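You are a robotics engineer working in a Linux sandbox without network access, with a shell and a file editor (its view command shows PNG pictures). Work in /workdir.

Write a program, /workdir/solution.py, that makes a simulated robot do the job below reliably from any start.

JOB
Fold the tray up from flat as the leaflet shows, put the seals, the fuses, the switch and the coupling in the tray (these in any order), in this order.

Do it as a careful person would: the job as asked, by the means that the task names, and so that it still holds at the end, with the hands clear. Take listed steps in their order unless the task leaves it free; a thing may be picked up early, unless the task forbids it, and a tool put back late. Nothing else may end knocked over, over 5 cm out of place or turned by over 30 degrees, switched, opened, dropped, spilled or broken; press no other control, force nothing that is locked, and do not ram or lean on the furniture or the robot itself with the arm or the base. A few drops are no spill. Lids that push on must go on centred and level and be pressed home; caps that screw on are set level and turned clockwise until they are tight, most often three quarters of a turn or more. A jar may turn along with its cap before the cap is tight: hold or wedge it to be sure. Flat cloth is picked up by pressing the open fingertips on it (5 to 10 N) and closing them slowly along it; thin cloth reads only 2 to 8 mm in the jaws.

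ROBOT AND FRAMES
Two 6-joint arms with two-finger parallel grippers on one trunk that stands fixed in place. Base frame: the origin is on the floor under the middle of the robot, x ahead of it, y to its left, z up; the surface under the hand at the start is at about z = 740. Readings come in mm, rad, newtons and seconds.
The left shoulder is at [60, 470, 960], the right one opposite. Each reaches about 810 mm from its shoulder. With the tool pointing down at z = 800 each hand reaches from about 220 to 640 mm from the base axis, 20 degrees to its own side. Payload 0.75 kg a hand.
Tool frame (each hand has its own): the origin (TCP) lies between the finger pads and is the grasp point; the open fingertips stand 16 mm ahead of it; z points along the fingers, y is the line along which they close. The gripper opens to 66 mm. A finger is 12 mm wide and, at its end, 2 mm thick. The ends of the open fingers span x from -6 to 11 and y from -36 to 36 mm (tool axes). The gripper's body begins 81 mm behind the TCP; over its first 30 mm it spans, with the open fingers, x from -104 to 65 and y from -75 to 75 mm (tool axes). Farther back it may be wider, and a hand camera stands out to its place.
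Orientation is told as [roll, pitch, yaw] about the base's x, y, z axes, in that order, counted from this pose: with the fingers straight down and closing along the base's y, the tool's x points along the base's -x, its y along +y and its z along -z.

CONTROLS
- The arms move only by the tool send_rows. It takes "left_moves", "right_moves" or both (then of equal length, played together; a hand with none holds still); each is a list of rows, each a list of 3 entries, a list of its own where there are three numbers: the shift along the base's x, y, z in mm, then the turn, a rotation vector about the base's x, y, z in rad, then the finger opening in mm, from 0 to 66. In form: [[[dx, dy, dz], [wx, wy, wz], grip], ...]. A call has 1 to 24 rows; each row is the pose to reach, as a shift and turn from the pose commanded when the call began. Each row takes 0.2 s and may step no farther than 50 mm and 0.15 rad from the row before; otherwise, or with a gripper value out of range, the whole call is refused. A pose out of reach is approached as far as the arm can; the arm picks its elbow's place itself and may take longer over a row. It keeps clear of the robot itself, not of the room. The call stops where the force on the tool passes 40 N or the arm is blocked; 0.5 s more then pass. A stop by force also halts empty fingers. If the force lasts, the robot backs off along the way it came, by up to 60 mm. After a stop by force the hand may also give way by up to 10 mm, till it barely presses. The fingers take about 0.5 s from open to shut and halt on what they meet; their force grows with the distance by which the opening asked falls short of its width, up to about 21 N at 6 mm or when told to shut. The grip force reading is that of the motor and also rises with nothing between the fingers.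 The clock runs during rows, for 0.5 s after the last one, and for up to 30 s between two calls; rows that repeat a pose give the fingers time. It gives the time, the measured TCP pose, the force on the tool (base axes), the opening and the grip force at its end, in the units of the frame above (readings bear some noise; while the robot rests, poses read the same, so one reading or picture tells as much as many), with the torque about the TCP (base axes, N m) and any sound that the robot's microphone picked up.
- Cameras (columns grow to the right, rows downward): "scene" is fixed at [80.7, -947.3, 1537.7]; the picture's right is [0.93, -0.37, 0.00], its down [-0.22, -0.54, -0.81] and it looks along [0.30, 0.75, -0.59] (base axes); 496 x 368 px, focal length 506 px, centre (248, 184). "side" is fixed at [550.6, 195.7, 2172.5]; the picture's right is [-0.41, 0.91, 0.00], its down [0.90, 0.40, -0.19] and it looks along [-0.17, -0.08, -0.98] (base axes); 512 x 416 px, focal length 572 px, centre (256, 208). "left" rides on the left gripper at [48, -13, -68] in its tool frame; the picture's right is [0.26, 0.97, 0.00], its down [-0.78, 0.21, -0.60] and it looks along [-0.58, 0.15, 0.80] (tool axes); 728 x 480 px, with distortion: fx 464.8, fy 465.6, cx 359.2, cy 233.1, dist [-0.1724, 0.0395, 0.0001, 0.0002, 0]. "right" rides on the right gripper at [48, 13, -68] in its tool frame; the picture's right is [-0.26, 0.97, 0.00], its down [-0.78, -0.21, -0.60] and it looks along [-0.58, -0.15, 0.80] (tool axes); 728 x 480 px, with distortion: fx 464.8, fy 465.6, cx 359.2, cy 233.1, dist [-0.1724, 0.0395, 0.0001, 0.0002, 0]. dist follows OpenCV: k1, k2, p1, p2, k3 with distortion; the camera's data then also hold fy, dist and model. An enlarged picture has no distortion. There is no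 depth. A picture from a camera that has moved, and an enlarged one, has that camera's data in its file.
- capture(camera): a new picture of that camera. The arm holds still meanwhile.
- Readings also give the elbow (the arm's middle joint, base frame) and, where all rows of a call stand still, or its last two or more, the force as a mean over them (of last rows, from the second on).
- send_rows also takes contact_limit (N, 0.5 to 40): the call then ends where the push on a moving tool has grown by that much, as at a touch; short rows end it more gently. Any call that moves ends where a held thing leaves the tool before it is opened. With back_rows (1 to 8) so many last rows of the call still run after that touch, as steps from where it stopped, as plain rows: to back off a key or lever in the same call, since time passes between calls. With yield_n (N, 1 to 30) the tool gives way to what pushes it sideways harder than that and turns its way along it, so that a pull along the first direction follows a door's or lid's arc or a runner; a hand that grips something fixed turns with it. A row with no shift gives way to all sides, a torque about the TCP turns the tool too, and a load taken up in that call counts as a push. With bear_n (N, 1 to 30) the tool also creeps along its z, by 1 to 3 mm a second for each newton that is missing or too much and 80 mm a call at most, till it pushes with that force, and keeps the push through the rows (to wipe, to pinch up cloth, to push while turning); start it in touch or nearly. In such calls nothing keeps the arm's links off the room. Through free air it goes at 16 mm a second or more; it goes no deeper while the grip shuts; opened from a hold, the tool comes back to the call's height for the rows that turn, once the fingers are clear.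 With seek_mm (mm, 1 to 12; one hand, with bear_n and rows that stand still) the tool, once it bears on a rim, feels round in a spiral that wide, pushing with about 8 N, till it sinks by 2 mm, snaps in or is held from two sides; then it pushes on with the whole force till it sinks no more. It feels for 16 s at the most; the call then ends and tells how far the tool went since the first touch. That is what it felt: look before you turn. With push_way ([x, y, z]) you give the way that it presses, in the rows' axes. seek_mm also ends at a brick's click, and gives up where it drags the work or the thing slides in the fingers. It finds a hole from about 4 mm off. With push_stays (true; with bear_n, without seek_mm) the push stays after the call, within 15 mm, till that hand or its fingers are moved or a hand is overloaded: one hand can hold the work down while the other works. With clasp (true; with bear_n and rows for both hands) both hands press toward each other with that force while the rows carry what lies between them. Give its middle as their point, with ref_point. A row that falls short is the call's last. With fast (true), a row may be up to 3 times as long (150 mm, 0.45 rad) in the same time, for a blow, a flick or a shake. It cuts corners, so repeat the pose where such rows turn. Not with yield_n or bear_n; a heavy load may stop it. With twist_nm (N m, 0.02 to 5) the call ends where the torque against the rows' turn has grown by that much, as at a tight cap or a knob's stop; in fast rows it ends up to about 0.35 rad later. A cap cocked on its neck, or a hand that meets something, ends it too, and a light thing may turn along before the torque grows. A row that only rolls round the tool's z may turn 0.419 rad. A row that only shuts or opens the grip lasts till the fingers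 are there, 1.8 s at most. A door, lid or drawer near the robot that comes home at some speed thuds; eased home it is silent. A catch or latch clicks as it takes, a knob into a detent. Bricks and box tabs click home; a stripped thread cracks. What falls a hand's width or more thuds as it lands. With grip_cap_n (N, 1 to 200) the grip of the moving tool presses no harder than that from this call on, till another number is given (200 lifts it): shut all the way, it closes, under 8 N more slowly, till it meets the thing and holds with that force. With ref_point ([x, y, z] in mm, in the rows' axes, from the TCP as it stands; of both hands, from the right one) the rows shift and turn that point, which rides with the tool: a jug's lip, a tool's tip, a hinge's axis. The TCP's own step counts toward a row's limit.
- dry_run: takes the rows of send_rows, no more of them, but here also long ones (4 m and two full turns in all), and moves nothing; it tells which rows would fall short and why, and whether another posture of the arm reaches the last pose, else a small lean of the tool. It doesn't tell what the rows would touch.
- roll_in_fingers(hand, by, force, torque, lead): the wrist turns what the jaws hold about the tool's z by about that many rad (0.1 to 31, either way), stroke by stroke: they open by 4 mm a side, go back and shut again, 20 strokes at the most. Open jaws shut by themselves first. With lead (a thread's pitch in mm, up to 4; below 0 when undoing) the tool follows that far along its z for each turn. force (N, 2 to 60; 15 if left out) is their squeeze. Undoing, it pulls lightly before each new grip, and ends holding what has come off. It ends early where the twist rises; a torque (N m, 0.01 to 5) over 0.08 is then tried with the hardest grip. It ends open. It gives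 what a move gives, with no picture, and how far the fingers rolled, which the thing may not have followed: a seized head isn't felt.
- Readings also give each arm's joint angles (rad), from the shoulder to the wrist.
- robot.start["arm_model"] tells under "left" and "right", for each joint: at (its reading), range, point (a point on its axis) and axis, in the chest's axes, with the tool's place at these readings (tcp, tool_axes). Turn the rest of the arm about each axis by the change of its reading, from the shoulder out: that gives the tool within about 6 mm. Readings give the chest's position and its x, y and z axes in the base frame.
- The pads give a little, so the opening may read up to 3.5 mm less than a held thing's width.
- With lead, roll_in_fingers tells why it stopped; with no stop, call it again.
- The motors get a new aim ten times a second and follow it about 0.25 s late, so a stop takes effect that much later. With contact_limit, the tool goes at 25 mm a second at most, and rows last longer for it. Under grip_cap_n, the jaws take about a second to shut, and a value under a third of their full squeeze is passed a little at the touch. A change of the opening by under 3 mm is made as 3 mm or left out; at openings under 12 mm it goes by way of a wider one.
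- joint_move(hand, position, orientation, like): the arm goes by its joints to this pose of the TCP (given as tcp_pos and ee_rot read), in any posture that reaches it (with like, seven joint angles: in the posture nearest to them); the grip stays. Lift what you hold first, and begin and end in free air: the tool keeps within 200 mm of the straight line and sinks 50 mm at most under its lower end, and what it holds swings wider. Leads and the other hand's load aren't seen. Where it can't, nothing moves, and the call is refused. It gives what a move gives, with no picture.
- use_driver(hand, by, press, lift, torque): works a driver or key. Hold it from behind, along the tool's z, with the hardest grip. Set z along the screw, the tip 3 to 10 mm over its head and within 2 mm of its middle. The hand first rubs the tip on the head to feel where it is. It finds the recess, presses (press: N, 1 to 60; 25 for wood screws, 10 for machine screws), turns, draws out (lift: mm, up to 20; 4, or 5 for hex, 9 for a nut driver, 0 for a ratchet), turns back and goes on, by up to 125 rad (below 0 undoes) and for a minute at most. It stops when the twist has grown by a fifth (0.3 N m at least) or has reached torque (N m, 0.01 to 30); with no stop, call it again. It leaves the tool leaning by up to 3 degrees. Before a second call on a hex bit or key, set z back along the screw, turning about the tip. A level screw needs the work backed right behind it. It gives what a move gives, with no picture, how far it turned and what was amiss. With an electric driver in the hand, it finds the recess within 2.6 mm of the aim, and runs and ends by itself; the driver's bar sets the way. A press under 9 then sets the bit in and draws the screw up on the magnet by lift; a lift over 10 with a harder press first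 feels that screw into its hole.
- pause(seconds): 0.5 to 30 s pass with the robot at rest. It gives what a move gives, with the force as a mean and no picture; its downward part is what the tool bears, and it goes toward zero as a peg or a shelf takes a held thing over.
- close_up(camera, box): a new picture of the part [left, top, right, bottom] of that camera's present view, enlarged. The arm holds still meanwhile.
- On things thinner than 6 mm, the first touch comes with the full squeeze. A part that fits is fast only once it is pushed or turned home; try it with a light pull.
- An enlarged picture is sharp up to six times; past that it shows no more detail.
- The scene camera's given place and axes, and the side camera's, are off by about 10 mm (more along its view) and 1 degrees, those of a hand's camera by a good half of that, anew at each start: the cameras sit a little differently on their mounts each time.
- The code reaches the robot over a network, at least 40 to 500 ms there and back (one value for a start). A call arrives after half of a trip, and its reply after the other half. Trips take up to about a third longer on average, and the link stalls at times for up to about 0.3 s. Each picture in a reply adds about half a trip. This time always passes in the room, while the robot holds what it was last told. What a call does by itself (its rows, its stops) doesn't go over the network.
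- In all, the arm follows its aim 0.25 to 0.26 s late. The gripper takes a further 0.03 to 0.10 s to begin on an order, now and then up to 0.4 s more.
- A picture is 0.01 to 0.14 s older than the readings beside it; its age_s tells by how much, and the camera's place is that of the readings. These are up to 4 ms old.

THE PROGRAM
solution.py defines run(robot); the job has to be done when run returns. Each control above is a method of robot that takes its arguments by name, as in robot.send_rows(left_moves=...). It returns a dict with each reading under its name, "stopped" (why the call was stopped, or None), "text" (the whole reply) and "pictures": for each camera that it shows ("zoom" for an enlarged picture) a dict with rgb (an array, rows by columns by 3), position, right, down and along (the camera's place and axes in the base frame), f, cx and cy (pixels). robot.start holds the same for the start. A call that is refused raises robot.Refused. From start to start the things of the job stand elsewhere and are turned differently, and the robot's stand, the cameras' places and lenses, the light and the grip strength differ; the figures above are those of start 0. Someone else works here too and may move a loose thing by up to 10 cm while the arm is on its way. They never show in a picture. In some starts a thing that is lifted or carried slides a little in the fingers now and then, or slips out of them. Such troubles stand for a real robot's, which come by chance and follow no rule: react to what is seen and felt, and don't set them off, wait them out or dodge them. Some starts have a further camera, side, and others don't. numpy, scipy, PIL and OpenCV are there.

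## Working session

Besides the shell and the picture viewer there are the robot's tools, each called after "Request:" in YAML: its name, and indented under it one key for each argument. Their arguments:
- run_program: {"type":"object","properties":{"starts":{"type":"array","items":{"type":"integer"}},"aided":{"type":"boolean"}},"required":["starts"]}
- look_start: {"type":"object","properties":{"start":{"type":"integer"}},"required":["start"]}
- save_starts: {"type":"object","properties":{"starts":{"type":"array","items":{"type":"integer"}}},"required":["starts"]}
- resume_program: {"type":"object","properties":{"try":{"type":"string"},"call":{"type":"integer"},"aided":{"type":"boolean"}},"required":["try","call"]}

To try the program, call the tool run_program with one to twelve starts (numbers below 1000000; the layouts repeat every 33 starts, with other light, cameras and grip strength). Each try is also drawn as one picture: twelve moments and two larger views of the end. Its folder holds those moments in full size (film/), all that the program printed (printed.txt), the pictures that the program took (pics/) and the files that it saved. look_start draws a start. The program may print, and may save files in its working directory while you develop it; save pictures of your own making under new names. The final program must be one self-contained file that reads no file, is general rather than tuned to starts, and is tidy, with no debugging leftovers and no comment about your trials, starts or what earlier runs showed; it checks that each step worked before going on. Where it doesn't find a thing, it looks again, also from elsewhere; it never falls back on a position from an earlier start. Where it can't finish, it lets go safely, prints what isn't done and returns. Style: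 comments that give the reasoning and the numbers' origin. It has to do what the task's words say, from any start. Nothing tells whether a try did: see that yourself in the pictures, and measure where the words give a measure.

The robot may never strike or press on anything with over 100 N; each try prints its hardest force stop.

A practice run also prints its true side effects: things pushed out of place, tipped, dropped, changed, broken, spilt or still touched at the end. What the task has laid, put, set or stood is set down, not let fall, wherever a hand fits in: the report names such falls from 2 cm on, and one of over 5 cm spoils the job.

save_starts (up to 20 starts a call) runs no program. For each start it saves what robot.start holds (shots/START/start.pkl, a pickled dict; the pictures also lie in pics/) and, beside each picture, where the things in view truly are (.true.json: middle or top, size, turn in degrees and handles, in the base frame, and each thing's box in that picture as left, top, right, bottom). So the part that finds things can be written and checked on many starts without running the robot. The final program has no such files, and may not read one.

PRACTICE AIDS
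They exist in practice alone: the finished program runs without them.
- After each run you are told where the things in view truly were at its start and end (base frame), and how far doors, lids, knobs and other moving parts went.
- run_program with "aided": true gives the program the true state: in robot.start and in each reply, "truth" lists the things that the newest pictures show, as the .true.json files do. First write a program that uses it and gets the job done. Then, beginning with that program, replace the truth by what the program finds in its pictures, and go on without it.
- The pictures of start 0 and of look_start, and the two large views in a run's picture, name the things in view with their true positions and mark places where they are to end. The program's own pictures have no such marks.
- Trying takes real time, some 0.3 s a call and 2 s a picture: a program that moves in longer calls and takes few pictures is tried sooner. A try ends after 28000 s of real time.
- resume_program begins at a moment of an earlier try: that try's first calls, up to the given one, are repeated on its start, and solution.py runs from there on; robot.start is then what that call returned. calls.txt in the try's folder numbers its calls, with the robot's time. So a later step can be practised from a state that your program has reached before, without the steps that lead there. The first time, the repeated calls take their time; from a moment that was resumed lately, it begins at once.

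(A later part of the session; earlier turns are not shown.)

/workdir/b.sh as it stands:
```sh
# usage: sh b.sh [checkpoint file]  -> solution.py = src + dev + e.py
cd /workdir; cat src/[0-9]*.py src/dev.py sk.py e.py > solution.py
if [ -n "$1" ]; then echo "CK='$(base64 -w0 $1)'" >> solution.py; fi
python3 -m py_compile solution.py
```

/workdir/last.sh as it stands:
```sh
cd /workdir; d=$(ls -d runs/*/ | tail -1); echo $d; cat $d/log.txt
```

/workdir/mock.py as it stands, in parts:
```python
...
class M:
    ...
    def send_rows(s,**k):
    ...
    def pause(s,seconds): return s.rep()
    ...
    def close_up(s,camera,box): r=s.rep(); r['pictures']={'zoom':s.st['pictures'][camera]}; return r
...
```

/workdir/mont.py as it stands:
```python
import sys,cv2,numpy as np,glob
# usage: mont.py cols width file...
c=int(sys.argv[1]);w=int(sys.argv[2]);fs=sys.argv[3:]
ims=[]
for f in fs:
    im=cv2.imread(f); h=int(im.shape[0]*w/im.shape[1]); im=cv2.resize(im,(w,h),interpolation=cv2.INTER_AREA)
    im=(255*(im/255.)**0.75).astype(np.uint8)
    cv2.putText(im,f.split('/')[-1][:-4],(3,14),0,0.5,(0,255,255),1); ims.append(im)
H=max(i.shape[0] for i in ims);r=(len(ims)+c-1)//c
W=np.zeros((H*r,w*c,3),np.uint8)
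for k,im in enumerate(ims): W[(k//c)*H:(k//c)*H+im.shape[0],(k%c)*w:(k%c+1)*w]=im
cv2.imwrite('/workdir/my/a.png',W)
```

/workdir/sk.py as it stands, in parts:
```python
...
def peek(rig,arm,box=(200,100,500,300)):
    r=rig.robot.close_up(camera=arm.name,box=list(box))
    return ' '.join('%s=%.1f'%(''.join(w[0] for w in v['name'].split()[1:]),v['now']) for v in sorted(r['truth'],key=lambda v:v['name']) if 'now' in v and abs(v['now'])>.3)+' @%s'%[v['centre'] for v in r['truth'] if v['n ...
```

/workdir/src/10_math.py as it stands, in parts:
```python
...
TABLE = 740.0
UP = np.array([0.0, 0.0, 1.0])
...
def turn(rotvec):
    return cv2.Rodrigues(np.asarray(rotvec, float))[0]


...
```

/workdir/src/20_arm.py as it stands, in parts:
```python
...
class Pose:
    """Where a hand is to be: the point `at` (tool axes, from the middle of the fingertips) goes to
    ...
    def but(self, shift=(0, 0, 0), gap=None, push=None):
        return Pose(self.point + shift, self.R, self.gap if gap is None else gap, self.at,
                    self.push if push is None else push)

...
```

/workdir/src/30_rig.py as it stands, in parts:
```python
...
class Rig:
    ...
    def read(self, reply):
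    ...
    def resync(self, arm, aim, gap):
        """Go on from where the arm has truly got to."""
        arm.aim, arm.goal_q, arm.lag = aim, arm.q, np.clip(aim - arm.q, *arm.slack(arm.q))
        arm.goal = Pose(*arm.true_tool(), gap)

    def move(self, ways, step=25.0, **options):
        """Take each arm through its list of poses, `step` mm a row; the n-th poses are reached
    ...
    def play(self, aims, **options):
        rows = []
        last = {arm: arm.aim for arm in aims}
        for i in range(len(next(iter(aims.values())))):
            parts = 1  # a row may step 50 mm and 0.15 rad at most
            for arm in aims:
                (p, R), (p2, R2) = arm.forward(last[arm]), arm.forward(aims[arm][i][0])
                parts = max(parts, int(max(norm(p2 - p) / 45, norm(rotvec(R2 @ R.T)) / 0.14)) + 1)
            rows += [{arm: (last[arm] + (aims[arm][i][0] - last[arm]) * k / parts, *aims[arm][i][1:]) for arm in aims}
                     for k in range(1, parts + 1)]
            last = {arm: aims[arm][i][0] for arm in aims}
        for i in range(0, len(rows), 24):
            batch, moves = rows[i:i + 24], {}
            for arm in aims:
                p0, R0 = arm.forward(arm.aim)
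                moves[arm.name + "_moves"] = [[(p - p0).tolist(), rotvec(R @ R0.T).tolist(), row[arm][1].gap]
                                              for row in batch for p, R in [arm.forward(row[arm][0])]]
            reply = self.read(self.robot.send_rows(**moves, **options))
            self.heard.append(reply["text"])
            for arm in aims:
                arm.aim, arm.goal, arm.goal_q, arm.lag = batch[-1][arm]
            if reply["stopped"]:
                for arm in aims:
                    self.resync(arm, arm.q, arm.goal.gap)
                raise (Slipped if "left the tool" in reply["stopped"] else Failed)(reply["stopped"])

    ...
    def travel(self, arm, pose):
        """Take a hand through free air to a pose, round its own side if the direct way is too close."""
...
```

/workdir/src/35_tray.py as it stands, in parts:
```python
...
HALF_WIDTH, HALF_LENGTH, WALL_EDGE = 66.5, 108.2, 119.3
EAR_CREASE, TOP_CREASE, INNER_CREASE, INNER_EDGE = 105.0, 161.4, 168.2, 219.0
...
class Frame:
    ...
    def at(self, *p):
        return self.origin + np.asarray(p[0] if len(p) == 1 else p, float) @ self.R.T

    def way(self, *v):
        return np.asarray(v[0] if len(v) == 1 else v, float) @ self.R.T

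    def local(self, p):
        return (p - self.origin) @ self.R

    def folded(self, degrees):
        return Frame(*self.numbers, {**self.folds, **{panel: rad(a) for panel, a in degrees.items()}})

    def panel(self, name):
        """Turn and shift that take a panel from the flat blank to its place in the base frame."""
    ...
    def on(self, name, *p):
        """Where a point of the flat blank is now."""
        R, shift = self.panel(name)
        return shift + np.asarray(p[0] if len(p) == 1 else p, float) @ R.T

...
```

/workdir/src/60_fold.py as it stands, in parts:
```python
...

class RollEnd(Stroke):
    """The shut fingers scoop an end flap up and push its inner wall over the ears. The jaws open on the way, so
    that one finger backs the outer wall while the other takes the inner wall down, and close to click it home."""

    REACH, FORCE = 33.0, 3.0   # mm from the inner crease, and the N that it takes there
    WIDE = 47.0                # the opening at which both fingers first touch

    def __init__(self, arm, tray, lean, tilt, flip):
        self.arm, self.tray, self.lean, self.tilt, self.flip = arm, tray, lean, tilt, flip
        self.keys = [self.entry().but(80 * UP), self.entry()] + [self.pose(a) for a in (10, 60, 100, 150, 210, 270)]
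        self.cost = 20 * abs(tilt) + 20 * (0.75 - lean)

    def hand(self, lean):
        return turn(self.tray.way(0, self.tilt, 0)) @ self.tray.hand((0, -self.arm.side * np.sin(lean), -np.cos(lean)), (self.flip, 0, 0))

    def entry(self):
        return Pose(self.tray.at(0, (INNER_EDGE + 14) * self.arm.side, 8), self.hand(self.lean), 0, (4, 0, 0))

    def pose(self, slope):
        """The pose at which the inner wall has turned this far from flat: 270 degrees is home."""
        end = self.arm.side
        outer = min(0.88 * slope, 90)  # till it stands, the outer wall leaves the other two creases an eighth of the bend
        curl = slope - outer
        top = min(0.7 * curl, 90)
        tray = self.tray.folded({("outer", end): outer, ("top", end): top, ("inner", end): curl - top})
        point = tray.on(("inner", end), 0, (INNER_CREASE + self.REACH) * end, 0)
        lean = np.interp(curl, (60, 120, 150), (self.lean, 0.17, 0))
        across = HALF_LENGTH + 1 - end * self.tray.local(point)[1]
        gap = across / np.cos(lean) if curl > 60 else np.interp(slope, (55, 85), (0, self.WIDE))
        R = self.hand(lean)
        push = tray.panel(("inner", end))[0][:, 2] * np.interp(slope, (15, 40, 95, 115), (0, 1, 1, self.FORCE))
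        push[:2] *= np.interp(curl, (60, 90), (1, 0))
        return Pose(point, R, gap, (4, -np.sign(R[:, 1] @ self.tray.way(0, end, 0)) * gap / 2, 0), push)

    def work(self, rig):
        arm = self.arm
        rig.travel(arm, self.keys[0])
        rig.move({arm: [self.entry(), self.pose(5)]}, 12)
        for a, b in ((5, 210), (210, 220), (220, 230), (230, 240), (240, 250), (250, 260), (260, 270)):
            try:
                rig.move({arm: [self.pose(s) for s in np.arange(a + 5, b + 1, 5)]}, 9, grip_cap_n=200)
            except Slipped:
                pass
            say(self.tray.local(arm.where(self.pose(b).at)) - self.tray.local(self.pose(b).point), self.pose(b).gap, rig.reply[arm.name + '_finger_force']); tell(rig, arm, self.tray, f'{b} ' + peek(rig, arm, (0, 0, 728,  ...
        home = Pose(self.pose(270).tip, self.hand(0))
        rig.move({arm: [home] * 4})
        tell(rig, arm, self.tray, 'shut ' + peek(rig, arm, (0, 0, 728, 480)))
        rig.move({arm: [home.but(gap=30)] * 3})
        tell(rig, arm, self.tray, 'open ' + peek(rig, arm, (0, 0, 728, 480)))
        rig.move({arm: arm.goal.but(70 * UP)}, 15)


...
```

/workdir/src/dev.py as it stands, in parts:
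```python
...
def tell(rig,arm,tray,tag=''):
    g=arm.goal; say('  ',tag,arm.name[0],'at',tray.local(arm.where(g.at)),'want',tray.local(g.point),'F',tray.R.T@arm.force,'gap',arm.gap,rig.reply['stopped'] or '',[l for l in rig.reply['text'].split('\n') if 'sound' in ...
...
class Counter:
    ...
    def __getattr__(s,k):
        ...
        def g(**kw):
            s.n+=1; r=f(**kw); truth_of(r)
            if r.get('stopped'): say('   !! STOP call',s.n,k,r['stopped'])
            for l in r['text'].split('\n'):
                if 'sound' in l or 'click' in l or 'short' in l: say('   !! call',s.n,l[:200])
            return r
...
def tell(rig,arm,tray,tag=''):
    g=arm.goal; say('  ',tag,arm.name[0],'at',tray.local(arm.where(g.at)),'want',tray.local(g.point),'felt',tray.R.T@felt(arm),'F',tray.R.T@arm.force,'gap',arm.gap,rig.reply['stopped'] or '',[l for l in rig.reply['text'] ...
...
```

```bash
cd /workdir; sh last.sh
```

```text
runs/042_start1/
   ## start t631 [370.0, 20.0, 741.0] -91.0 0 lbe=81.3 lfe=81.2 low=15.7 lwt=0.5 rbe=81.5 rfe=77.8
plan roll 8.2 RollEnd l at [ -0. 233.   8.] z [ 0. -7. -7.] x [-1. -0. -0.]; Hold r at [  0. -40.   3.] z [ -0.   2. -10.] x [-0.  1.  0.];
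[ 0.  -0.6  2. ] 37.63409141325973 0.1
   210 bw=86.0 fw=86.0 lbe=90.0 lfe=90.0 liw=14.5 low=90.5 lwt=98.9 rbe=81.5 rfe=77.8 @[[371.0, 19.0, 741.0]] l at [ 0.  71.5 42.2] want [-0.  72.1 40.2] felt [  0.1  -0.6 -11.8] F [-9.3  9.6  6.4] gap 38.5  
   !! STOP call 304 send_rows stopped in row 2 (left hand): the held thing left the tool; the commanded pose is now the measured one
[-0.1 -0.6  2. ] 34.263460161149624 1.7
   220 bw=86.2 fw=86.1 lbe=90.0 lfe=90.0 liw=25.8 low=90.5 lwt=99.5 rbe=81.5 rfe=77.8 @[[371.0, 19.0, 741.0]] l at [ 4.  91.6 34.6] want [ 4.  91.6 34.6] felt [ 0.2 -0.6 -8.6] F [ 2.6 -3.   2.5] gap 34.4 stopped in row 2 (left hand): the held thing left the tool; the commanded pose is now the measured one 
   !! STOP call 306 send_rows stopped in row 2 (left hand): the held thing left the tool; the commanded pose is now the measured one
[ 2.5 -1.1  7.5] 30.20954791413549 3.1
   230 bw=86.2 fw=86.2 lbe=90.0 lfe=90.0 liw=30.3 low=90.5 lwt=99.3 rbe=81.5 rfe=77.8 @[[373.0, 19.0, 741.0]] l at [ 6.6 93.  36.9] want [ 6.6 93.  36.9] felt [ 0.1 -0.4 -9.3] F [ 5.1 -4.6  2.8] gap 29.4 stopped in row 2 (left hand): the held thing left the tool; the commanded pose is now the measured one 
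   !! STOP call 308 send_rows stopped in row 3 (left hand): the held thing left the tool; the commanded pose is now the measured one
[ 3.1 -3.1 10.5] 25.59903810567664 3.0
   240 bw=86.2 fw=86.2 lbe=90.0 lfe=90.0 liw=38.2 low=90.5 lwt=99.8 rbe=81.5 rfe=77.8 @[[373.0, 16.0, 741.0]] l at [ 7.1 93.2 37.2] want [ 7.1 93.2 37.2] felt [ 0.1 -0.1 -9.4] F [ 3.2 -3.3  1.9] gap 24.3 stopped in row 3 (left hand): the held thing left the tool; the commanded pose is now the measured one 
   !! STOP call 310 send_rows stopped in row 3 (left hand): the held thing left the tool; the commanded pose is now the measured one
[ 3.5 -4.5 12. ] 20.49620366092593 1.8
   250 bw=86.2 fw=86.2 lbe=90.0 lfe=90.0 liw=48.9 low=90.4 lwt=99.6 rbe=81.4 rfe=77.8 @[[374.0, 15.0, 741.0]] l at [ 7.6 94.4 36.1] want [ 7.6 94.4 36.1] felt [ 0.1 -0.1 -9.5] F [ 2.3 -2.8  1.9] gap 20.4 stopped in row 3 (left hand): the held thing left the tool; the commanded pose is now the measured one 
[ 3.9 -6.3 13.6] 15.007601492526987 4.9
   260 bw=86.2 fw=86.2 lbe=89.6 lfe=89.6 liw=60.0 low=89.9 lwt=98.3 rbe=81.4 rfe=77.8 @[[375.0, 14.0, 741.0]] l at [ 3.9 87.9 36. ] want [-0.  94.2 22.5] felt [  3.2  -2.1 -19.6] F [ 6.3 -8.4  5. ] gap 16.3  
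[ 4.3 -7.3 14.1] 9.299999999999983 27.8
   270 bw=86.2 fw=86.2 lbe=89.5 lfe=89.5 liw=62.0 low=88.8 lwt=97.8 rbe=81.4 rfe=77.8 @[[375.0, 15.0, 741.0]] l at [ 4.3 92.6 35.8] want [-0.  99.9 21.7] felt [  2.7  -1.1 -13.9] F [ 10.7 -13.2  -3.4] gap 15.3  
   shut bw=86.2 fw=86.2 lbe=89.5 lfe=89.5 liw=62.7 low=88.8 lwt=97.1 rbe=81.4 rfe=77.8 @[[375.0, 16.0, 742.0]] l at [ 8.5 97.7 35.9] want [  4.  104.6  21.7] felt [  2.7  -1.2 -14.1] F [  8.6 -11.9  -2.6] gap 15.3  
   open bw=86.2 fw=86.2 lbe=89.2 lfe=89.2 liw=51.0 low=86.8 lwt=85.3 rbe=81.3 rfe=77.8 @[[376.0, 24.0, 742.0]] l at [  9.6 100.2  35.3] want [  4.  104.6  21.7] felt [ 0.7 -0.7 -9.4] F [ 8.2 -8.  -0.7] gap 30.8  
   ## rolled t688 [376.0, 21.0, 741.0] -91.0 0 lbe=84.4 lfe=84.4 liw=33.8 low=52.0 lwt=58.6 rbe=81.2 rfe=77.8
CKPT end1 call 326
```

```bash
cd /workdir
python3 - <<'E'
s=open('src/30_rig.py').read()
s=s.replace('''            if reply["stopped"]:
                for arm in aims:
                    self.resync(arm, arm.q, arm.goal.gap)
                raise (Slipped if "left the tool" in reply["stopped"] else Failed)(reply["stopped"])''','''            if reply["stopped"]:
                raise (Slipped if "left the tool" in reply["stopped"] else Failed)(reply["stopped"])''')
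open('src/30_rig.py','w').write(s)
s=open('src/60_fold.py').read()
a=s.index('class RollEnd(Stroke)')
s=s[:a]+'''class RollEnd(Stroke):
    """The shut fingers scoop an end flap up and push its inner wall over the ears. The jaws open on the way, so
    that one finger backs the outer wall while the other takes the inner wall down, and close to click it home."""

    WIDE = 47.0  # the opening at which both fingers first touch
    LOW = 13.0   # the tabs scrape over the floor at the end, and jam unless they are pushed from this low

    def __init__(self, arm, tray, lean, tilt, flip):
        self.arm, self.tray, self.lean, self.tilt, self.flip = arm, tray, lean, tilt, flip
        self.keys = [self.entry().but(80 * UP), self.entry()] + [self.pose(a) for a in (10, 60, 100, 150, 210, 270)]
        self.cost = 20 * abs(tilt) + 20 * (0.75 - lean)

    def hand(self, lean):
        return turn(self.tray.way(0, self.tilt, 0)) @ self.tray.hand((0, -self.arm.side * np.sin(lean), -np.cos(lean)), (self.flip, 0, 0))

    def entry(self):
        return Pose(self.tray.at(0, (INNER_EDGE + 14) * self.arm.side, 8), self.hand(self.lean), 0, (4, 0, 0))

    def pose(self, slope):
        """The pose at which the inner wall has turned this far from flat: 270 degrees is home."""
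        end = self.arm.side
        outer = min(0.88 * slope, 90)  # till it stands, the outer wall leaves the other two creases an eighth of the bend
        curl = slope - outer
        top = np.clip(curl - 13, curl / 2, 99)  # the top crease gives first, till the top lies on the ears
        tray = self.tray.folded({("outer", end): outer, ("top", end): top, ("inner", end): curl - top})
        point = tray.on(("inner", end), 0, (INNER_CREASE + np.interp(curl, (60, 150), (33, 43))) * end, 0)
        if curl > 150:
            point[2] = TABLE + self.LOW + abs(curl - 160) / 8
        lean = np.interp(curl, (60, 90, 110, 125), (self.lean, 0.38, 0.1, 0))
        across = HALF_LENGTH + 1 - end * self.tray.local(point)[1]
        gap = across / np.cos(lean) if curl > 60 else np.interp(slope, (55, 85), (0, self.WIDE))
        R = self.hand(lean)
        # It takes 1 N to raise the outer wall and 3 N to curl the rest; once both fingers touch, they balance.
        push = tray.panel(("inner", end))[0][:, 2] * np.interp(slope, (15, 40, 95, 115, 150, 180), (0, 1, 1, 3, 3, 0))
        return Pose(point, R, gap, (4, -np.sign(R[:, 1] @ self.tray.way(0, end, 0)) * gap / 2, 0), push)

    def work(self, rig):
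        arm = self.arm
        rig.travel(arm, self.keys[0])
        rig.move({arm: [self.entry(), self.pose(5)]}, 12)
        rig.move({arm: [self.pose(s) for s in range(10, 136, 5)]}, 12, grip_cap_n=200)
        home = Pose(self.pose(270).tip, self.hand(0))
        try:
            # In one call: between two, the robot would take the closing fold for a thing that slips out.
            rig.move({arm: [self.pose(s) for s in range(144, 271, 7)] + [home] * 3}, 30)
        except Slipped:
            pass
        tell(rig, arm, self.tray, 'shut ' + peek(rig, arm, (0, 0, 728, 480)))
        rig.move({arm: [home.but(-5 * UP)] * 2}, 2)
        tell(rig, arm, self.tray, 'down ' + peek(rig, arm, (0, 0, 728, 480)))
        rig.move({arm: [arm.goal.but(gap=26)] * 2})
        tell(rig, arm, self.tray, 'open ' + peek(rig, arm, (0, 0, 728, 480)))
        rig.move({arm: arm.goal.but(80 * UP)}, 15)


def end_rolls(arm, tray):
    return [RollEnd(arm, tray, lean, tilt, flip) for lean in (0.75, 0.6) for tilt in (0, -0.2, 0.2) for flip in (1, -1)]
'''
open('src/60_fold.py','w').write(s)
E
sed -i "s/if 'sound' in l or 'click' in l or 'short' in l: say/if 'sound' in l.lower() or 'click' in l or 'short' in l or 'heard' in l: say/" src/dev.py
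sh b.sh runs/041_start1/tipped.ck && python3 mock.py 1 && cat /tmp/mk/log.txt | grep -E 'plan|FAIL|CKPT' | cut -c1-200
```

```text
mock ok: calls 22 t 39
plan roll 7.8 RollEnd l at [ -0. 233.   8.] z [ 0. -7. -7.] x [-1. -0. -0.]; Hold r at [  0. -40.   3.] z [-0.  4. -9.] x [-1. -0. -0.];
CKPT end1 call 314
```

Request:
resume_program:
  try: "041_start1"
  call: 293
  aided: true

```text
start 1: the program ran to its end; ended at 674 s after 21 calls; force stops 0; side effects: none; picture: runs/043_start1/film.png
truly, at the start (base frame, mm): tray middle [364.0, 57.0, 741.0], turned -104.0 degrees; seals middle [418.0, 363.0, 751.0], turned 13.0 degrees; tray inside top [368.0, 56.0, 743.0], turned -104.0 degrees; fuses middle [250.0, -288.0, 750.0], turned 38.0 degrees; switch middle [518.0, 319.0, 752.0], turned -18.0 degrees; coupling middle [505.0, -98.0, 755.0], turned 72.0 degrees; tray right outer wall middle [330.0, -74.0, 741.0], turned to 0.0 degrees (shut 90.0, open 0.0); tray right wall top middle [323.0, -103.0, 741.0], turned to 0.0 degrees (shut 90.0, open 0.0); tray right inner wall middle [316.0, -132.0, 741.0], turned to 0.0 degrees (shut 90.0, open 0.0); tray right back ear middle [420.0, -96.0, 741.0], turned to 0.0 degrees (shut 90.0, open 0.0); tray right front ear middle [242.0, -51.0, 741.0], turned to 0.0 degrees (shut 90.0, open 0.0); tray back wall middle [454.0, 34.0, 741.0], turned to 0.0 degrees (shut 90.0, open 0.0); tray left front ear middle [308.0, 210.0, 741.0], turned to 0.0 degrees (shut 90.0, open 0.0); tray front wall middle [273.0, 80.0, 741.0], turned to 0.0 degrees (shut 90.0, open 0.0); tray left wall top middle [404.0, 216.0, 741.0], turned to 0.0 degrees (shut 90.0, open 0.0); tray left outer wall middle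 [397.0, 187.0, 741.0], turned to 0.0 degrees (shut 90.0, open 0.0)
truly, at the end (base frame, mm): tray middle [371.0, 19.0, 741.0], turned -91.0 degrees; seals middle [418.0, 363.0, 751.0], turned 14.0 degrees; tray inside top [375.0, 19.0, 743.0], turned -91.0 degrees; fuses middle [250.0, -288.0, 750.0], turned 38.0 degrees; switch middle [518.0, 319.0, 752.0], turned -18.0 degrees; coupling middle [505.0, -98.0, 755.0], turned 72.0 degrees; tray left wall top middle [374.0, 160.0, 786.0], turned to 49.3 degrees (shut 90.0, open 0.0); tray left inner wall middle [374.0, 134.0, 797.0], turned to 63.2 degrees (shut 90.0, open 0.0); tray right inner wall middle [367.0, -175.0, 742.0], turned to -0.0 degrees (shut 90.0, open 0.0); tray left outer wall middle [374.0, 144.0, 762.0], turned to 51.3 degrees (shut 90.0, open 0.0); tray left front ear middle [335.0, 128.0, 769.0], turned to 84.0 degrees (shut 90.0, open 0.0); tray right wall top middle [367.0, -146.0, 742.0], turned to 0.0 degrees (shut 90.0, open 0.0); tray left back ear middle [413.0, 126.0, 769.0], turned to 84.0 degrees (shut 90.0, open 0.0); tray right front ear middle [329.0, -91.0, 769.0], turned to 77.8 degrees (shut 90.0, open 0.0); tray right outer wall middle [368.0, -116.0, 742.0], turned to 0.1 degrees (shut 90.0, open 0.0); tray right back ear middle [408.0, -91.0, 769.0], turned to 81.4 degrees (shut 90.0, open 0.0)
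truly, parts that move: tray right outer wall turns from 90 (shut) to 0 (open) degrees: 0 at the start, 0 to 0.1 on the way, 0.1 at the end; tray right wall top turns from 90 (shut) to 0 (open) degrees: 0 at the start, 0 to 0 on the way, 0 at the end; tray right inner wall turns from 90 (shut) to 0 (open) degrees: 0 at the start, 0 to 0 on the way, -0 at the end; tray right back ear turns from 90 (shut) to 0 (open) degrees: 0 at the start, 0 to 81.5 on the way, 81.4 at the end; tray right front ear turns from 90 (shut) to 0 (open) degrees: 0 at the start, 0 to 77.8 on the way, 77.8 at the end; tray back wall turns from 90 (shut) to 0 (open) degrees: 0 at the start, 0 to 86 on the way, 85.9 at the end; tray left front ear turns from 90 (shut) to 0 (open) degrees: 0 at the start, 0 to 90.2 on the way, 84 at the end; tray front wall turns from 90 (shut) to 0 (open) degrees: 0 at the start, 0 to 87.4 on the way, 85.9 at the end
```

```bash
cd /workdir; sh last.sh
```

```text
runs/043_start1/
   ## start t631 [370.0, 20.0, 741.0] -91.0 0 lbe=81.3 lfe=81.2 low=15.7 lwt=0.5 rbe=81.5 rfe=77.8
plan roll 7.8 RollEnd l at [ -0. 233.   8.] z [ 0. -7. -7.] x [-1. -0. -0.]; Hold r at [  0. -40.   3.] z [-0.  4. -9.] x [-1. -0. -0.];
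   shut bw=85.9 fw=85.9 lbe=89.6 lfe=89.6 liw=110.2 low=90.0 lwt=69.9 rbe=81.4 rfe=77.8 @[[371.0, 19.0, 741.0]] l at [  7.3 103.9  23.2] want [  4.  104.6  15.5] felt [ 0.3 -0.7 -2.5] F [ 9.2 -9.1 -3.6] gap 8.4  
   down bw=85.9 fw=85.9 lbe=89.6 lfe=89.6 liw=109.7 low=90.0 lwt=70.3 rbe=81.4 rfe=77.8 @[[371.0, 19.0, 741.0]] l at [  7.4 104.1  23.4] want [  4.  104.6  10.5] felt [  3.9  -3.9 -19.9] F [-3.2  3.3 18.8] gap 8.4  
   open bw=85.9 fw=85.9 lbe=89.6 lfe=89.6 liw=108.8 low=89.8 lwt=69.6 rbe=81.4 rfe=77.8 @[[371.0, 19.0, 741.0]] l at [  5.  106.3  11.4] want [  4.  104.6  10.5] felt [ 0.4 -0.2 -8.5] F [ 0.9 -1.7  4.6] gap 26.4  
   ## rolled t672 [371.0, 19.0, 741.0] -91.0 0 lbe=84.0 lfe=84.0 liw=63.2 low=51.3 lwt=49.3 rbe=81.4 rfe=77.8
CKPT end1 call 314
```

```bash
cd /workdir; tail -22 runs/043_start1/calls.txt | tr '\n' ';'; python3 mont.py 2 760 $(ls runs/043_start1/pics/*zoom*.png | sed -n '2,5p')
```

```text
293 631.1 s pause;294 631.3 s close_up;295 634.9 s send_rows;296 636.9 s send_rows;297 638.5 s send_rows;298 641.4 s send_rows;299 644.2 s send_rows;300 649.8 s send_rows;301 651.0 s send_rows;302 656.2 s send_rows;303 656.4 s close_up;304 658.4 s send_rows;305 658.7 s close_up;306 660.1 s send_rows;307 660.4 s close_up;308 662.6 s send_rows;309 664.2 s send_rows;310 665.7 s send_rows;311 668.9 s send_rows;312 672.3 s send_rows;313 672.5 s close_up;314 673.9 s pause;
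```

View /workdir/my/a.png

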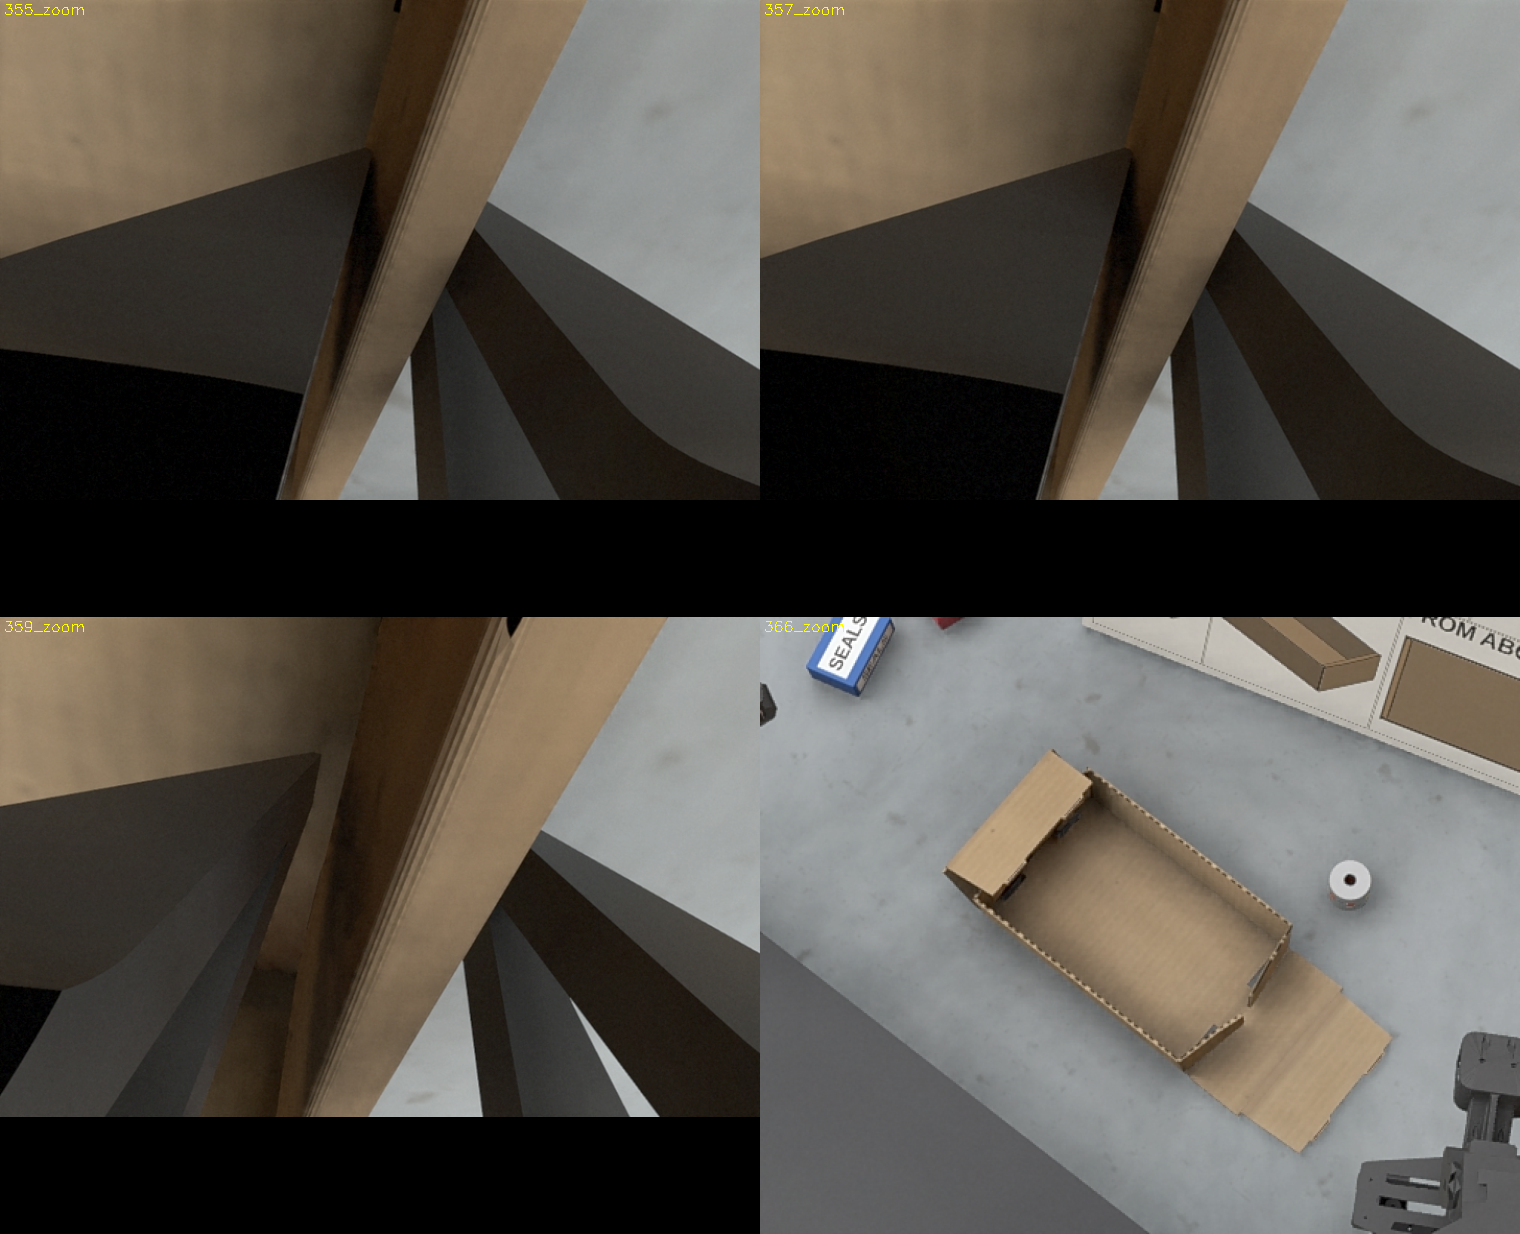

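```bash
cd /workdir; cat > solution.py <<'E'
import numpy as np
LOG=open('log.txt','w')
def say(*a): print(*a,file=LOG,flush=True)
def run(robot):
    def peek(tag,cam='left',box=(0,0,728,480)):
        r=robot.close_up(camera=cam,box=list(box))
        say(tag,r['t'],' '.join('%s=%.1f'%(''.join(w[0] for w in v['name'].split()[1:]),v['now']) for v in sorted(r['truth'],key=lambda v:v['name']) if 'now' in v and abs(v['now'])>.3))
    peek('a','right')
    for s in (1,2,4,8):
        r=robot.pause(seconds=s); peek('wait'); say(r['text'][-300:].replace('\n','|') if s==1 else '')
    peek('b','right')
E
```

```text
(no output)
```

Request:
resume_program:
  try: "043_start1"
  call: 307
  aided: true

```text
start 1: the program crashed; ended at 661 s after 1 calls; force stops 0; side effects: spares is still touched; picture: runs/044_start1/film.png
truly, at the start (base frame, mm): tray middle [364.0, 57.0, 741.0], turned -104.0 degrees; seals middle [418.0, 363.0, 751.0], turned 13.0 degrees; tray inside top [368.0, 56.0, 743.0], turned -104.0 degrees; fuses middle [250.0, -288.0, 750.0], turned 38.0 degrees; switch middle [518.0, 319.0, 752.0], turned -18.0 degrees; coupling middle [505.0, -98.0, 755.0], turned 72.0 degrees; tray right outer wall middle [330.0, -74.0, 741.0], turned to 0.0 degrees (shut 90.0, open 0.0); tray right wall top middle [323.0, -103.0, 741.0], turned to 0.0 degrees (shut 90.0, open 0.0); tray right inner wall middle [316.0, -132.0, 741.0], turned to 0.0 degrees (shut 90.0, open 0.0); tray right back ear middle [420.0, -96.0, 741.0], turned to 0.0 degrees (shut 90.0, open 0.0); tray right front ear middle [242.0, -51.0, 741.0], turned to 0.0 degrees (shut 90.0, open 0.0); tray back wall middle [454.0, 34.0, 741.0], turned to 0.0 degrees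 (shut 90.0, open 0.0); tray left front ear middle [308.0, 210.0, 741.0], turned to 0.0 degrees (shut 90.0, open 0.0); tray front wall middle [273.0, 80.0, 741.0], turned to 0.0 degrees (shut 90.0, open 0.0); tray left wall top middle [404.0, 216.0, 741.0], turned to 0.0 degrees (shut 90.0, open 0.0); tray left outer wall middle [397.0, 187.0, 741.0], turned to 0.0 degrees (shut 90.0, open 0.0)
truly, at the end (base frame, mm): tray middle [371.0, 19.0, 741.0], turned -91.0 degrees; seals middle [418.0, 363.0, 751.0], turned 14.0 degrees; tray inside top [375.0, 19.0, 743.0], turned -91.0 degrees; fuses middle [250.0, -288.0, 750.0], turned 38.0 degrees; switch middle [518.0, 319.0, 752.0], turned -18.0 degrees; coupling middle [505.0, -98.0, 755.0], turned 72.0 degrees; tray left outer wall middle [374.0, 128.0, 768.0], turned to 89.8 degrees (shut 90.0, open 0.0); tray left inner wall middle [373.0, 120.0, 771.0], turned to 108.8 degrees (shut 90.0, open 0.0); tray left wall top middle [374.0, 124.0, 796.0], turned to 69.6 degrees (shut 90.0, open 0.0); tray left back ear middle [412.0, 123.0, 769.0], turned to 89.6 degrees (shut 90.0, open 0.0); tray left front ear middle [335.0, 125.0, 769.0], turned to 89.6 degrees (shut 90.0, open 0.0); tray right back ear middle [408.0, -91.0, 769.0], turned to 81.4 degrees (shut 90.0, open 0.0); tray back wall middle [439.0, 18.0, 768.0], turned to 85.9 degrees (shut 90.0, open 0.0); tray right front ear middle [329.0, -91.0, 769.0], turned to 77.8 degrees (shut 90.0, open 0.0); tray front wall middle [303.0, 21.0, 768.0], turned to 85.9 degrees (shut 90.0, open 0.0); tray right outer wall middle [368.0, -116.0, 742.0], turned to 0.1 degrees (shut 90.0, open 0.0)
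truly, parts that move: tray right outer wall turns from 90 (shut) to 0 (open) degrees: 0 at the start, 0 to 0.1 on the way, 0.1 at the end; tray right wall top turns from 90 (shut) to 0 (open) degrees: 0 at the start, 0 to 0 on the way, 0 at the end; tray right inner wall turns from 90 (shut) to 0 (open) degrees: 0 at the start, 0 to 0 on the way, -0 at the end; tray right back ear turns from 90 (shut) to 0 (open) degrees: 0 at the start, 0 to 81.5 on the way, 81.4 at the end; tray right front ear turns from 90 (shut) to 0 (open) degrees: 0 at the start, 0 to 77.8 on the way, 77.8 at the end; tray back wall turns from 90 (shut) to 0 (open) degrees: 0 at the start, 0 to 86 on the way, 85.9 at the end; tray left front ear turns from 90 (shut) to 0 (open) degrees: 0 at the start, 0 to 90.2 on the way, 89.6 at the end; tray front wall turns from 90 (shut) to 0 (open) degrees: 0 at the start, 0 to 87.4 on the way, 85.9 at the end
Traceback (most recent call last):
  File "solution.py", line 8, in run
    peek('a','right')
    ~~~~^^^^^^^^^^^^^
  File "solution.py", line 7, in peek
    say(tag,r['t'],' '.join('%s=%.1f'%(''.join(w[0] for w in v['name'].split()[1:]),v['now']) for v in sorted(r['truth'],key=lambda v:v['name']) if 'now' in v and abs(v['now'])>.3))
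            ~^^^^^
KeyError: 't'
```

```bash
cd /workdir; sh last.sh; python3 mont.py 2 760 $(ls runs/044_start1/pics/*zoom*.png | sed -n '1p;6p')
```

```text
runs/044_start1/
```

```bash
cd /workdir; sed -i "s/say(tag,r\['t'\],/say(tag,/" solution.py
```

```text
(no output)
```

Request:
resume_program:
  try: "043_start1"
  call: 307
  aided: true

```text
start 1: the program ran to its end; ended at 681 s after 10 calls; force stops 0; side effects: spares is still touched; spares left inner is still touched; picture: runs/045_start1/film.png
truly, at the start (base frame, mm): tray middle [364.0, 57.0, 741.0], turned -104.0 degrees; seals middle [418.0, 363.0, 751.0], turned 13.0 degrees; tray inside top [368.0, 56.0, 743.0], turned -104.0 degrees; fuses middle [250.0, -288.0, 750.0], turned 38.0 degrees; switch middle [518.0, 319.0, 752.0], turned -18.0 degrees; coupling middle [505.0, -98.0, 755.0], turned 72.0 degrees; tray right outer wall middle [330.0, -74.0, 741.0], turned to 0.0 degrees (shut 90.0, open 0.0); tray right wall top middle [323.0, -103.0, 741.0], turned to 0.0 degrees (shut 90.0, open 0.0); tray right inner wall middle [316.0, -132.0, 741.0], turned to 0.0 degrees (shut 90.0, open 0.0); tray right back ear middle [420.0, -96.0, 741.0], turned to 0.0 degrees (shut 90.0, open 0.0); tray right front ear middle [242.0, -51.0, 741.0], turned to 0.0 degrees (shut 90.0, open 0.0); tray back wall middle [454.0, 34.0, 741.0], turned to 0.0 degrees (shut 90.0, open 0.0); tray left front ear middle [308.0, 210.0, 741.0], turned to 0.0 degrees (shut 90.0, open 0.0); tray front wall middle [273.0, 80.0, 741.0], turned to 0.0 degrees (shut 90.0, open 0.0); tray left wall top middle [404.0, 216.0, 741.0], turned to 0.0 degrees (shut 90.0, open 0.0); tray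 left outer wall middle [397.0, 187.0, 741.0], turned to 0.0 degrees (shut 90.0, open 0.0)
truly, at the end (base frame, mm): tray middle [371.0, 19.0, 741.0], turned -91.0 degrees; seals middle [418.0, 363.0, 751.0], turned 14.0 degrees; tray inside top [375.0, 19.0, 743.0], turned -91.0 degrees; fuses middle [250.0, -288.0, 750.0], turned 38.0 degrees; switch middle [518.0, 319.0, 752.0], turned -18.0 degrees; coupling middle [505.0, -98.0, 755.0], turned 72.0 degrees; tray left outer wall middle [374.0, 128.0, 768.0], turned to 89.4 degrees (shut 90.0, open 0.0); tray left inner wall middle [373.0, 119.0, 771.0], turned to 103.2 degrees (shut 90.0, open 0.0); tray left wall top middle [374.0, 125.0, 796.0], turned to 70.9 degrees (shut 90.0, open 0.0); tray right back ear middle [408.0, -91.0, 769.0], turned to 81.4 degrees (shut 90.0, open 0.0); tray back wall middle [439.0, 18.0, 768.0], turned to 85.9 degrees (shut 90.0, open 0.0); tray right front ear middle [329.0, -91.0, 769.0], turned to 77.8 degrees (shut 90.0, open 0.0); tray front wall middle [303.0, 21.0, 768.0], turned to 85.9 degrees (shut 90.0, open 0.0); tray right outer wall middle [368.0, -116.0, 742.0], turned to 0.1 degrees (shut 90.0, open 0.0); tray right wall top middle [367.0, -146.0, 742.0], turned to 0.0 degrees (shut 90.0, open 0.0); tray right inner wall middle [366.0, -175.0, 742.0], turned to -0.0 degrees (shut 90.0, open 0.0)
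truly, parts that move: tray right outer wall turns from 90 (shut) to 0 (open) degrees: 0 at the start, 0 to 0.1 on the way, 0.1 at the end; tray right wall top turns from 90 (shut) to 0 (open) degrees: 0 at the start, 0 to 0 on the way, 0 at the end; tray right inner wall turns from 90 (shut) to 0 (open) degrees: 0 at the start, 0 to 0 on the way, -0 at the end; tray right back ear turns from 90 (shut) to 0 (open) degrees: 0 at the start, 0 to 81.4 on the way, 81.4 at the end; tray right front ear turns from 90 (shut) to 0 (open) degrees: 0 at the start, 0 to 77.8 on the way, 77.8 at the end; tray back wall turns from 90 (shut) to 0 (open) degrees: 0 at the start, 0 to 85.9 on the way, 85.9 at the end; tray left front ear turns from 90 (shut) to 0 (open) degrees: 0 at the start, 0 to 89.5 on the way, 89.5 at the end; tray front wall turns from 90 (shut) to 0 (open) degrees: 0 at the start, 0 to 85.9 on the way, 85.9 at the end
```

```bash
cd /workdir; sh last.sh; python3 mont.py 2 760 $(ls runs/045_start1/pics/*zoom*.png | sed -n '1p;6p')
```

```text
runs/045_start1/
a bw=85.9 fw=85.9 lbe=89.6 liw=108.8 low=89.8 lwt=69.6 rbe=81.4 rfe=77.8
wait bw=85.9 fw=85.9 lbe=89.6 liw=108.7 low=89.8 lwt=69.6 rbe=81.4 rfe=77.8
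, 27.17]|right_torque: [0.12, -0.02, 0.05]|right_finger_gap: 0.0|right_finger_force: 5.0|right_joint angles: [0.833, 0.784, 0.0, 1.463, 0.469, 0.689, 0.557]|right_elbow: [231.1, -282.0, 1130.0]|chest position: [-0.4, -0.0, 960.1]|chest axes: [[1.0, 0.0, 0.0003], [0.0, 1.0, 0.0], [-0.0003, 0.0, 1.0]]
wait bw=85.9 fw=85.9 lbe=89.6 liw=108.7 low=89.8 lwt=69.6 rbe=81.4 rfe=77.8

wait bw=85.9 fw=85.9 lbe=89.5 liw=104.5 low=89.4 lwt=69.3 rbe=81.4 rfe=77.8

wait bw=85.9 fw=85.9 lbe=89.5 lfe=89.5 liw=103.2 low=89.4 lwt=70.9 rbe=81.4 rfe=77.8

b bw=85.9 fw=85.9 lbe=89.5 liw=103.2 low=89.4 lwt=70.9 rbe=81.4 rfe=77.8
```

View /workdir/my/a.png

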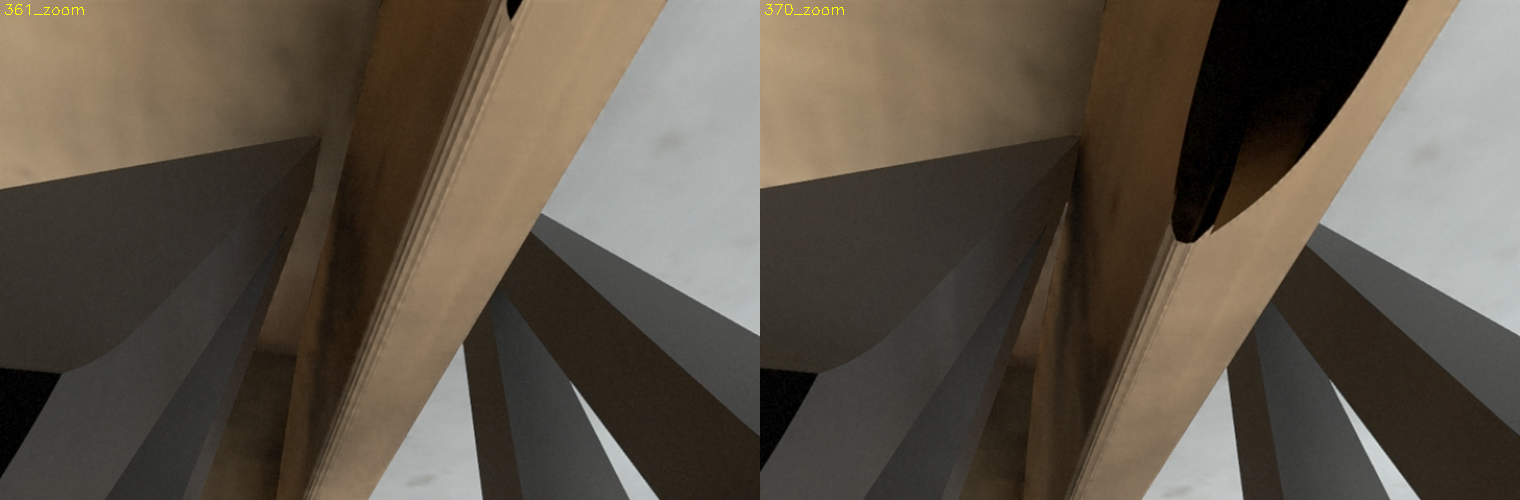

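```bash
cd /workdir; cat > solution.py <<'E'
import numpy as np
LOG=open('log.txt','w')
def say(*a): print(*a,file=LOG,flush=True)
def run(robot):
    def peek(tag,cam='left',box=(0,0,728,480)):
        r=robot.close_up(camera=cam,box=list(box))
        say(tag,' '.join('%s=%.1f'%(''.join(w[0] for w in v['name'].split()[1:]),v['now']) for v in sorted(r['truth'],key=lambda v:v['name']) if 'now' in v and abs(v['now'])>.3))
    def rows(*rr):
        r=robot.send_rows(left_moves=[[[x,y,z],[0,0,0],g] for x,y,z,g in rr]); say(r['left_tcp_pos'],r['left_wrist_force'],r['stopped'],[l for l in r['text'].split('\n') if not l.startswith(('left_','right_','chest'))]); return r
    say(robot.start['left_tcp_pos'])
    rows((0,0,40,26),(0,0,80,26),(0,0,80,26),(0,-3,75,0),(0,-3,65,0),(0,-3,55,0),(0,-3,47,0)); peek('on')
    for i in range(5):
        r=rows((0,0,-3,0)); peek('press')
        if r['stopped']: break
    rows((0,0,20,0),(0,0,60,0)); robot.pause(seconds=8); peek('after')
E
```

```text
(no output)
```

Request:
resume_program:
  try: "043_start1"
  call: 307
  aided: true

```text
start 1: the program ran to its end; ended at 680 s after 15 calls; force stops 0; side effects: spares is still touched; picture: runs/046_start1/film.png
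truly, at the start (base frame, mm): tray middle [364.0, 57.0, 741.0], turned -104.0 degrees; seals middle [418.0, 363.0, 751.0], turned 13.0 degrees; tray inside top [368.0, 56.0, 743.0], turned -104.0 degrees; fuses middle [250.0, -288.0, 750.0], turned 38.0 degrees; switch middle [518.0, 319.0, 752.0], turned -18.0 degrees; coupling middle [505.0, -98.0, 755.0], turned 72.0 degrees; tray right outer wall middle [330.0, -74.0, 741.0], turned to 0.0 degrees (shut 90.0, open 0.0); tray right wall top middle [323.0, -103.0, 741.0], turned to 0.0 degrees (shut 90.0, open 0.0); tray right inner wall middle [316.0, -132.0, 741.0], turned to 0.0 degrees (shut 90.0, open 0.0); tray right back ear middle [420.0, -96.0, 741.0], turned to 0.0 degrees (shut 90.0, open 0.0); tray right front ear middle [242.0, -51.0, 741.0], turned to 0.0 degrees (shut 90.0, open 0.0); tray back wall middle [454.0, 34.0, 741.0], turned to 0.0 degrees (shut 90.0, open 0.0); tray left front ear middle [308.0, 210.0, 741.0], turned to 0.0 degrees (shut 90.0, open 0.0); tray front wall middle [273.0, 80.0, 741.0], turned to 0.0 degrees (shut 90.0, open 0.0); tray left wall top middle [404.0, 216.0, 741.0], turned to 0.0 degrees (shut 90.0, open 0.0); tray left outer wall middle [397.0, 187.0, 741.0], turned to 0.0 degrees (shut 90.0, open 0.0)
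truly, at the end (base frame, mm): tray middle [371.0, 19.0, 741.0], turned -91.0 degrees; seals middle [418.0, 363.0, 751.0], turned 14.0 degrees; tray inside top [375.0, 19.0, 743.0], turned -91.0 degrees; fuses middle [250.0, -288.0, 750.0], turned 38.0 degrees; switch middle [518.0, 319.0, 752.0], turned -18.0 degrees; coupling middle [505.0, -98.0, 755.0], turned 72.0 degrees; tray left wall top middle [373.0, 124.0, 796.0], turned to 69.6 degrees (shut 90.0, open 0.0); tray left inner wall middle [373.0, 120.0, 771.0], turned to 108.4 degrees (shut 90.0, open 0.0); tray left outer wall middle [373.0, 128.0, 768.0], turned to 89.8 degrees (shut 90.0, open 0.0); tray right back ear middle [408.0, -91.0, 769.0], turned to 81.4 degrees (shut 90.0, open 0.0); tray back wall middle [439.0, 18.0, 768.0], turned to 85.9 degrees (shut 90.0, open 0.0); tray left back ear middle [412.0, 123.0, 769.0], turned to 89.6 degrees (shut 90.0, open 0.0); tray right front ear middle [329.0, -91.0, 769.0], turned to 77.8 degrees (shut 90.0, open 0.0); tray front wall middle [302.0, 21.0, 768.0], turned to 85.9 degrees (shut 90.0, open 0.0); tray right outer wall middle [368.0, -116.0, 742.0], turned to 0.1 degrees (shut 90.0, open 0.0); tray right wall top middle [367.0, -146.0, 742.0], turned to 0.0 degrees (shut 90.0, open 0.0)
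truly, parts that move: tray right outer wall turns from 90 (shut) to 0 (open) degrees: 0 at the start, 0 to 0.1 on the way, 0.1 at the end; tray right wall top turns from 90 (shut) to 0 (open) degrees: 0 at the start, 0 to 0 on the way, 0 at the end; tray right inner wall turns from 90 (shut) to 0 (open) degrees: 0 at the start, 0 to 0 on the way, 0 at the end; tray right back ear turns from 90 (shut) to 0 (open) degrees: 0 at the start, 0 to 81.4 on the way, 81.4 at the end; tray right front ear turns from 90 (shut) to 0 (open) degrees: 0 at the start, 0 to 77.8 on the way, 77.8 at the end; tray back wall turns from 90 (shut) to 0 (open) degrees: 0 at the start, 0 to 85.9 on the way, 85.9 at the end; tray left front ear turns from 90 (shut) to 0 (open) degrees: 0 at the start, 0 to 0 on the way, 0 at the end; tray front wall turns from 90 (shut) to 0 (open) degrees: 0 at the start, 0 to 85.9 on the way, 85.9 at the end
```

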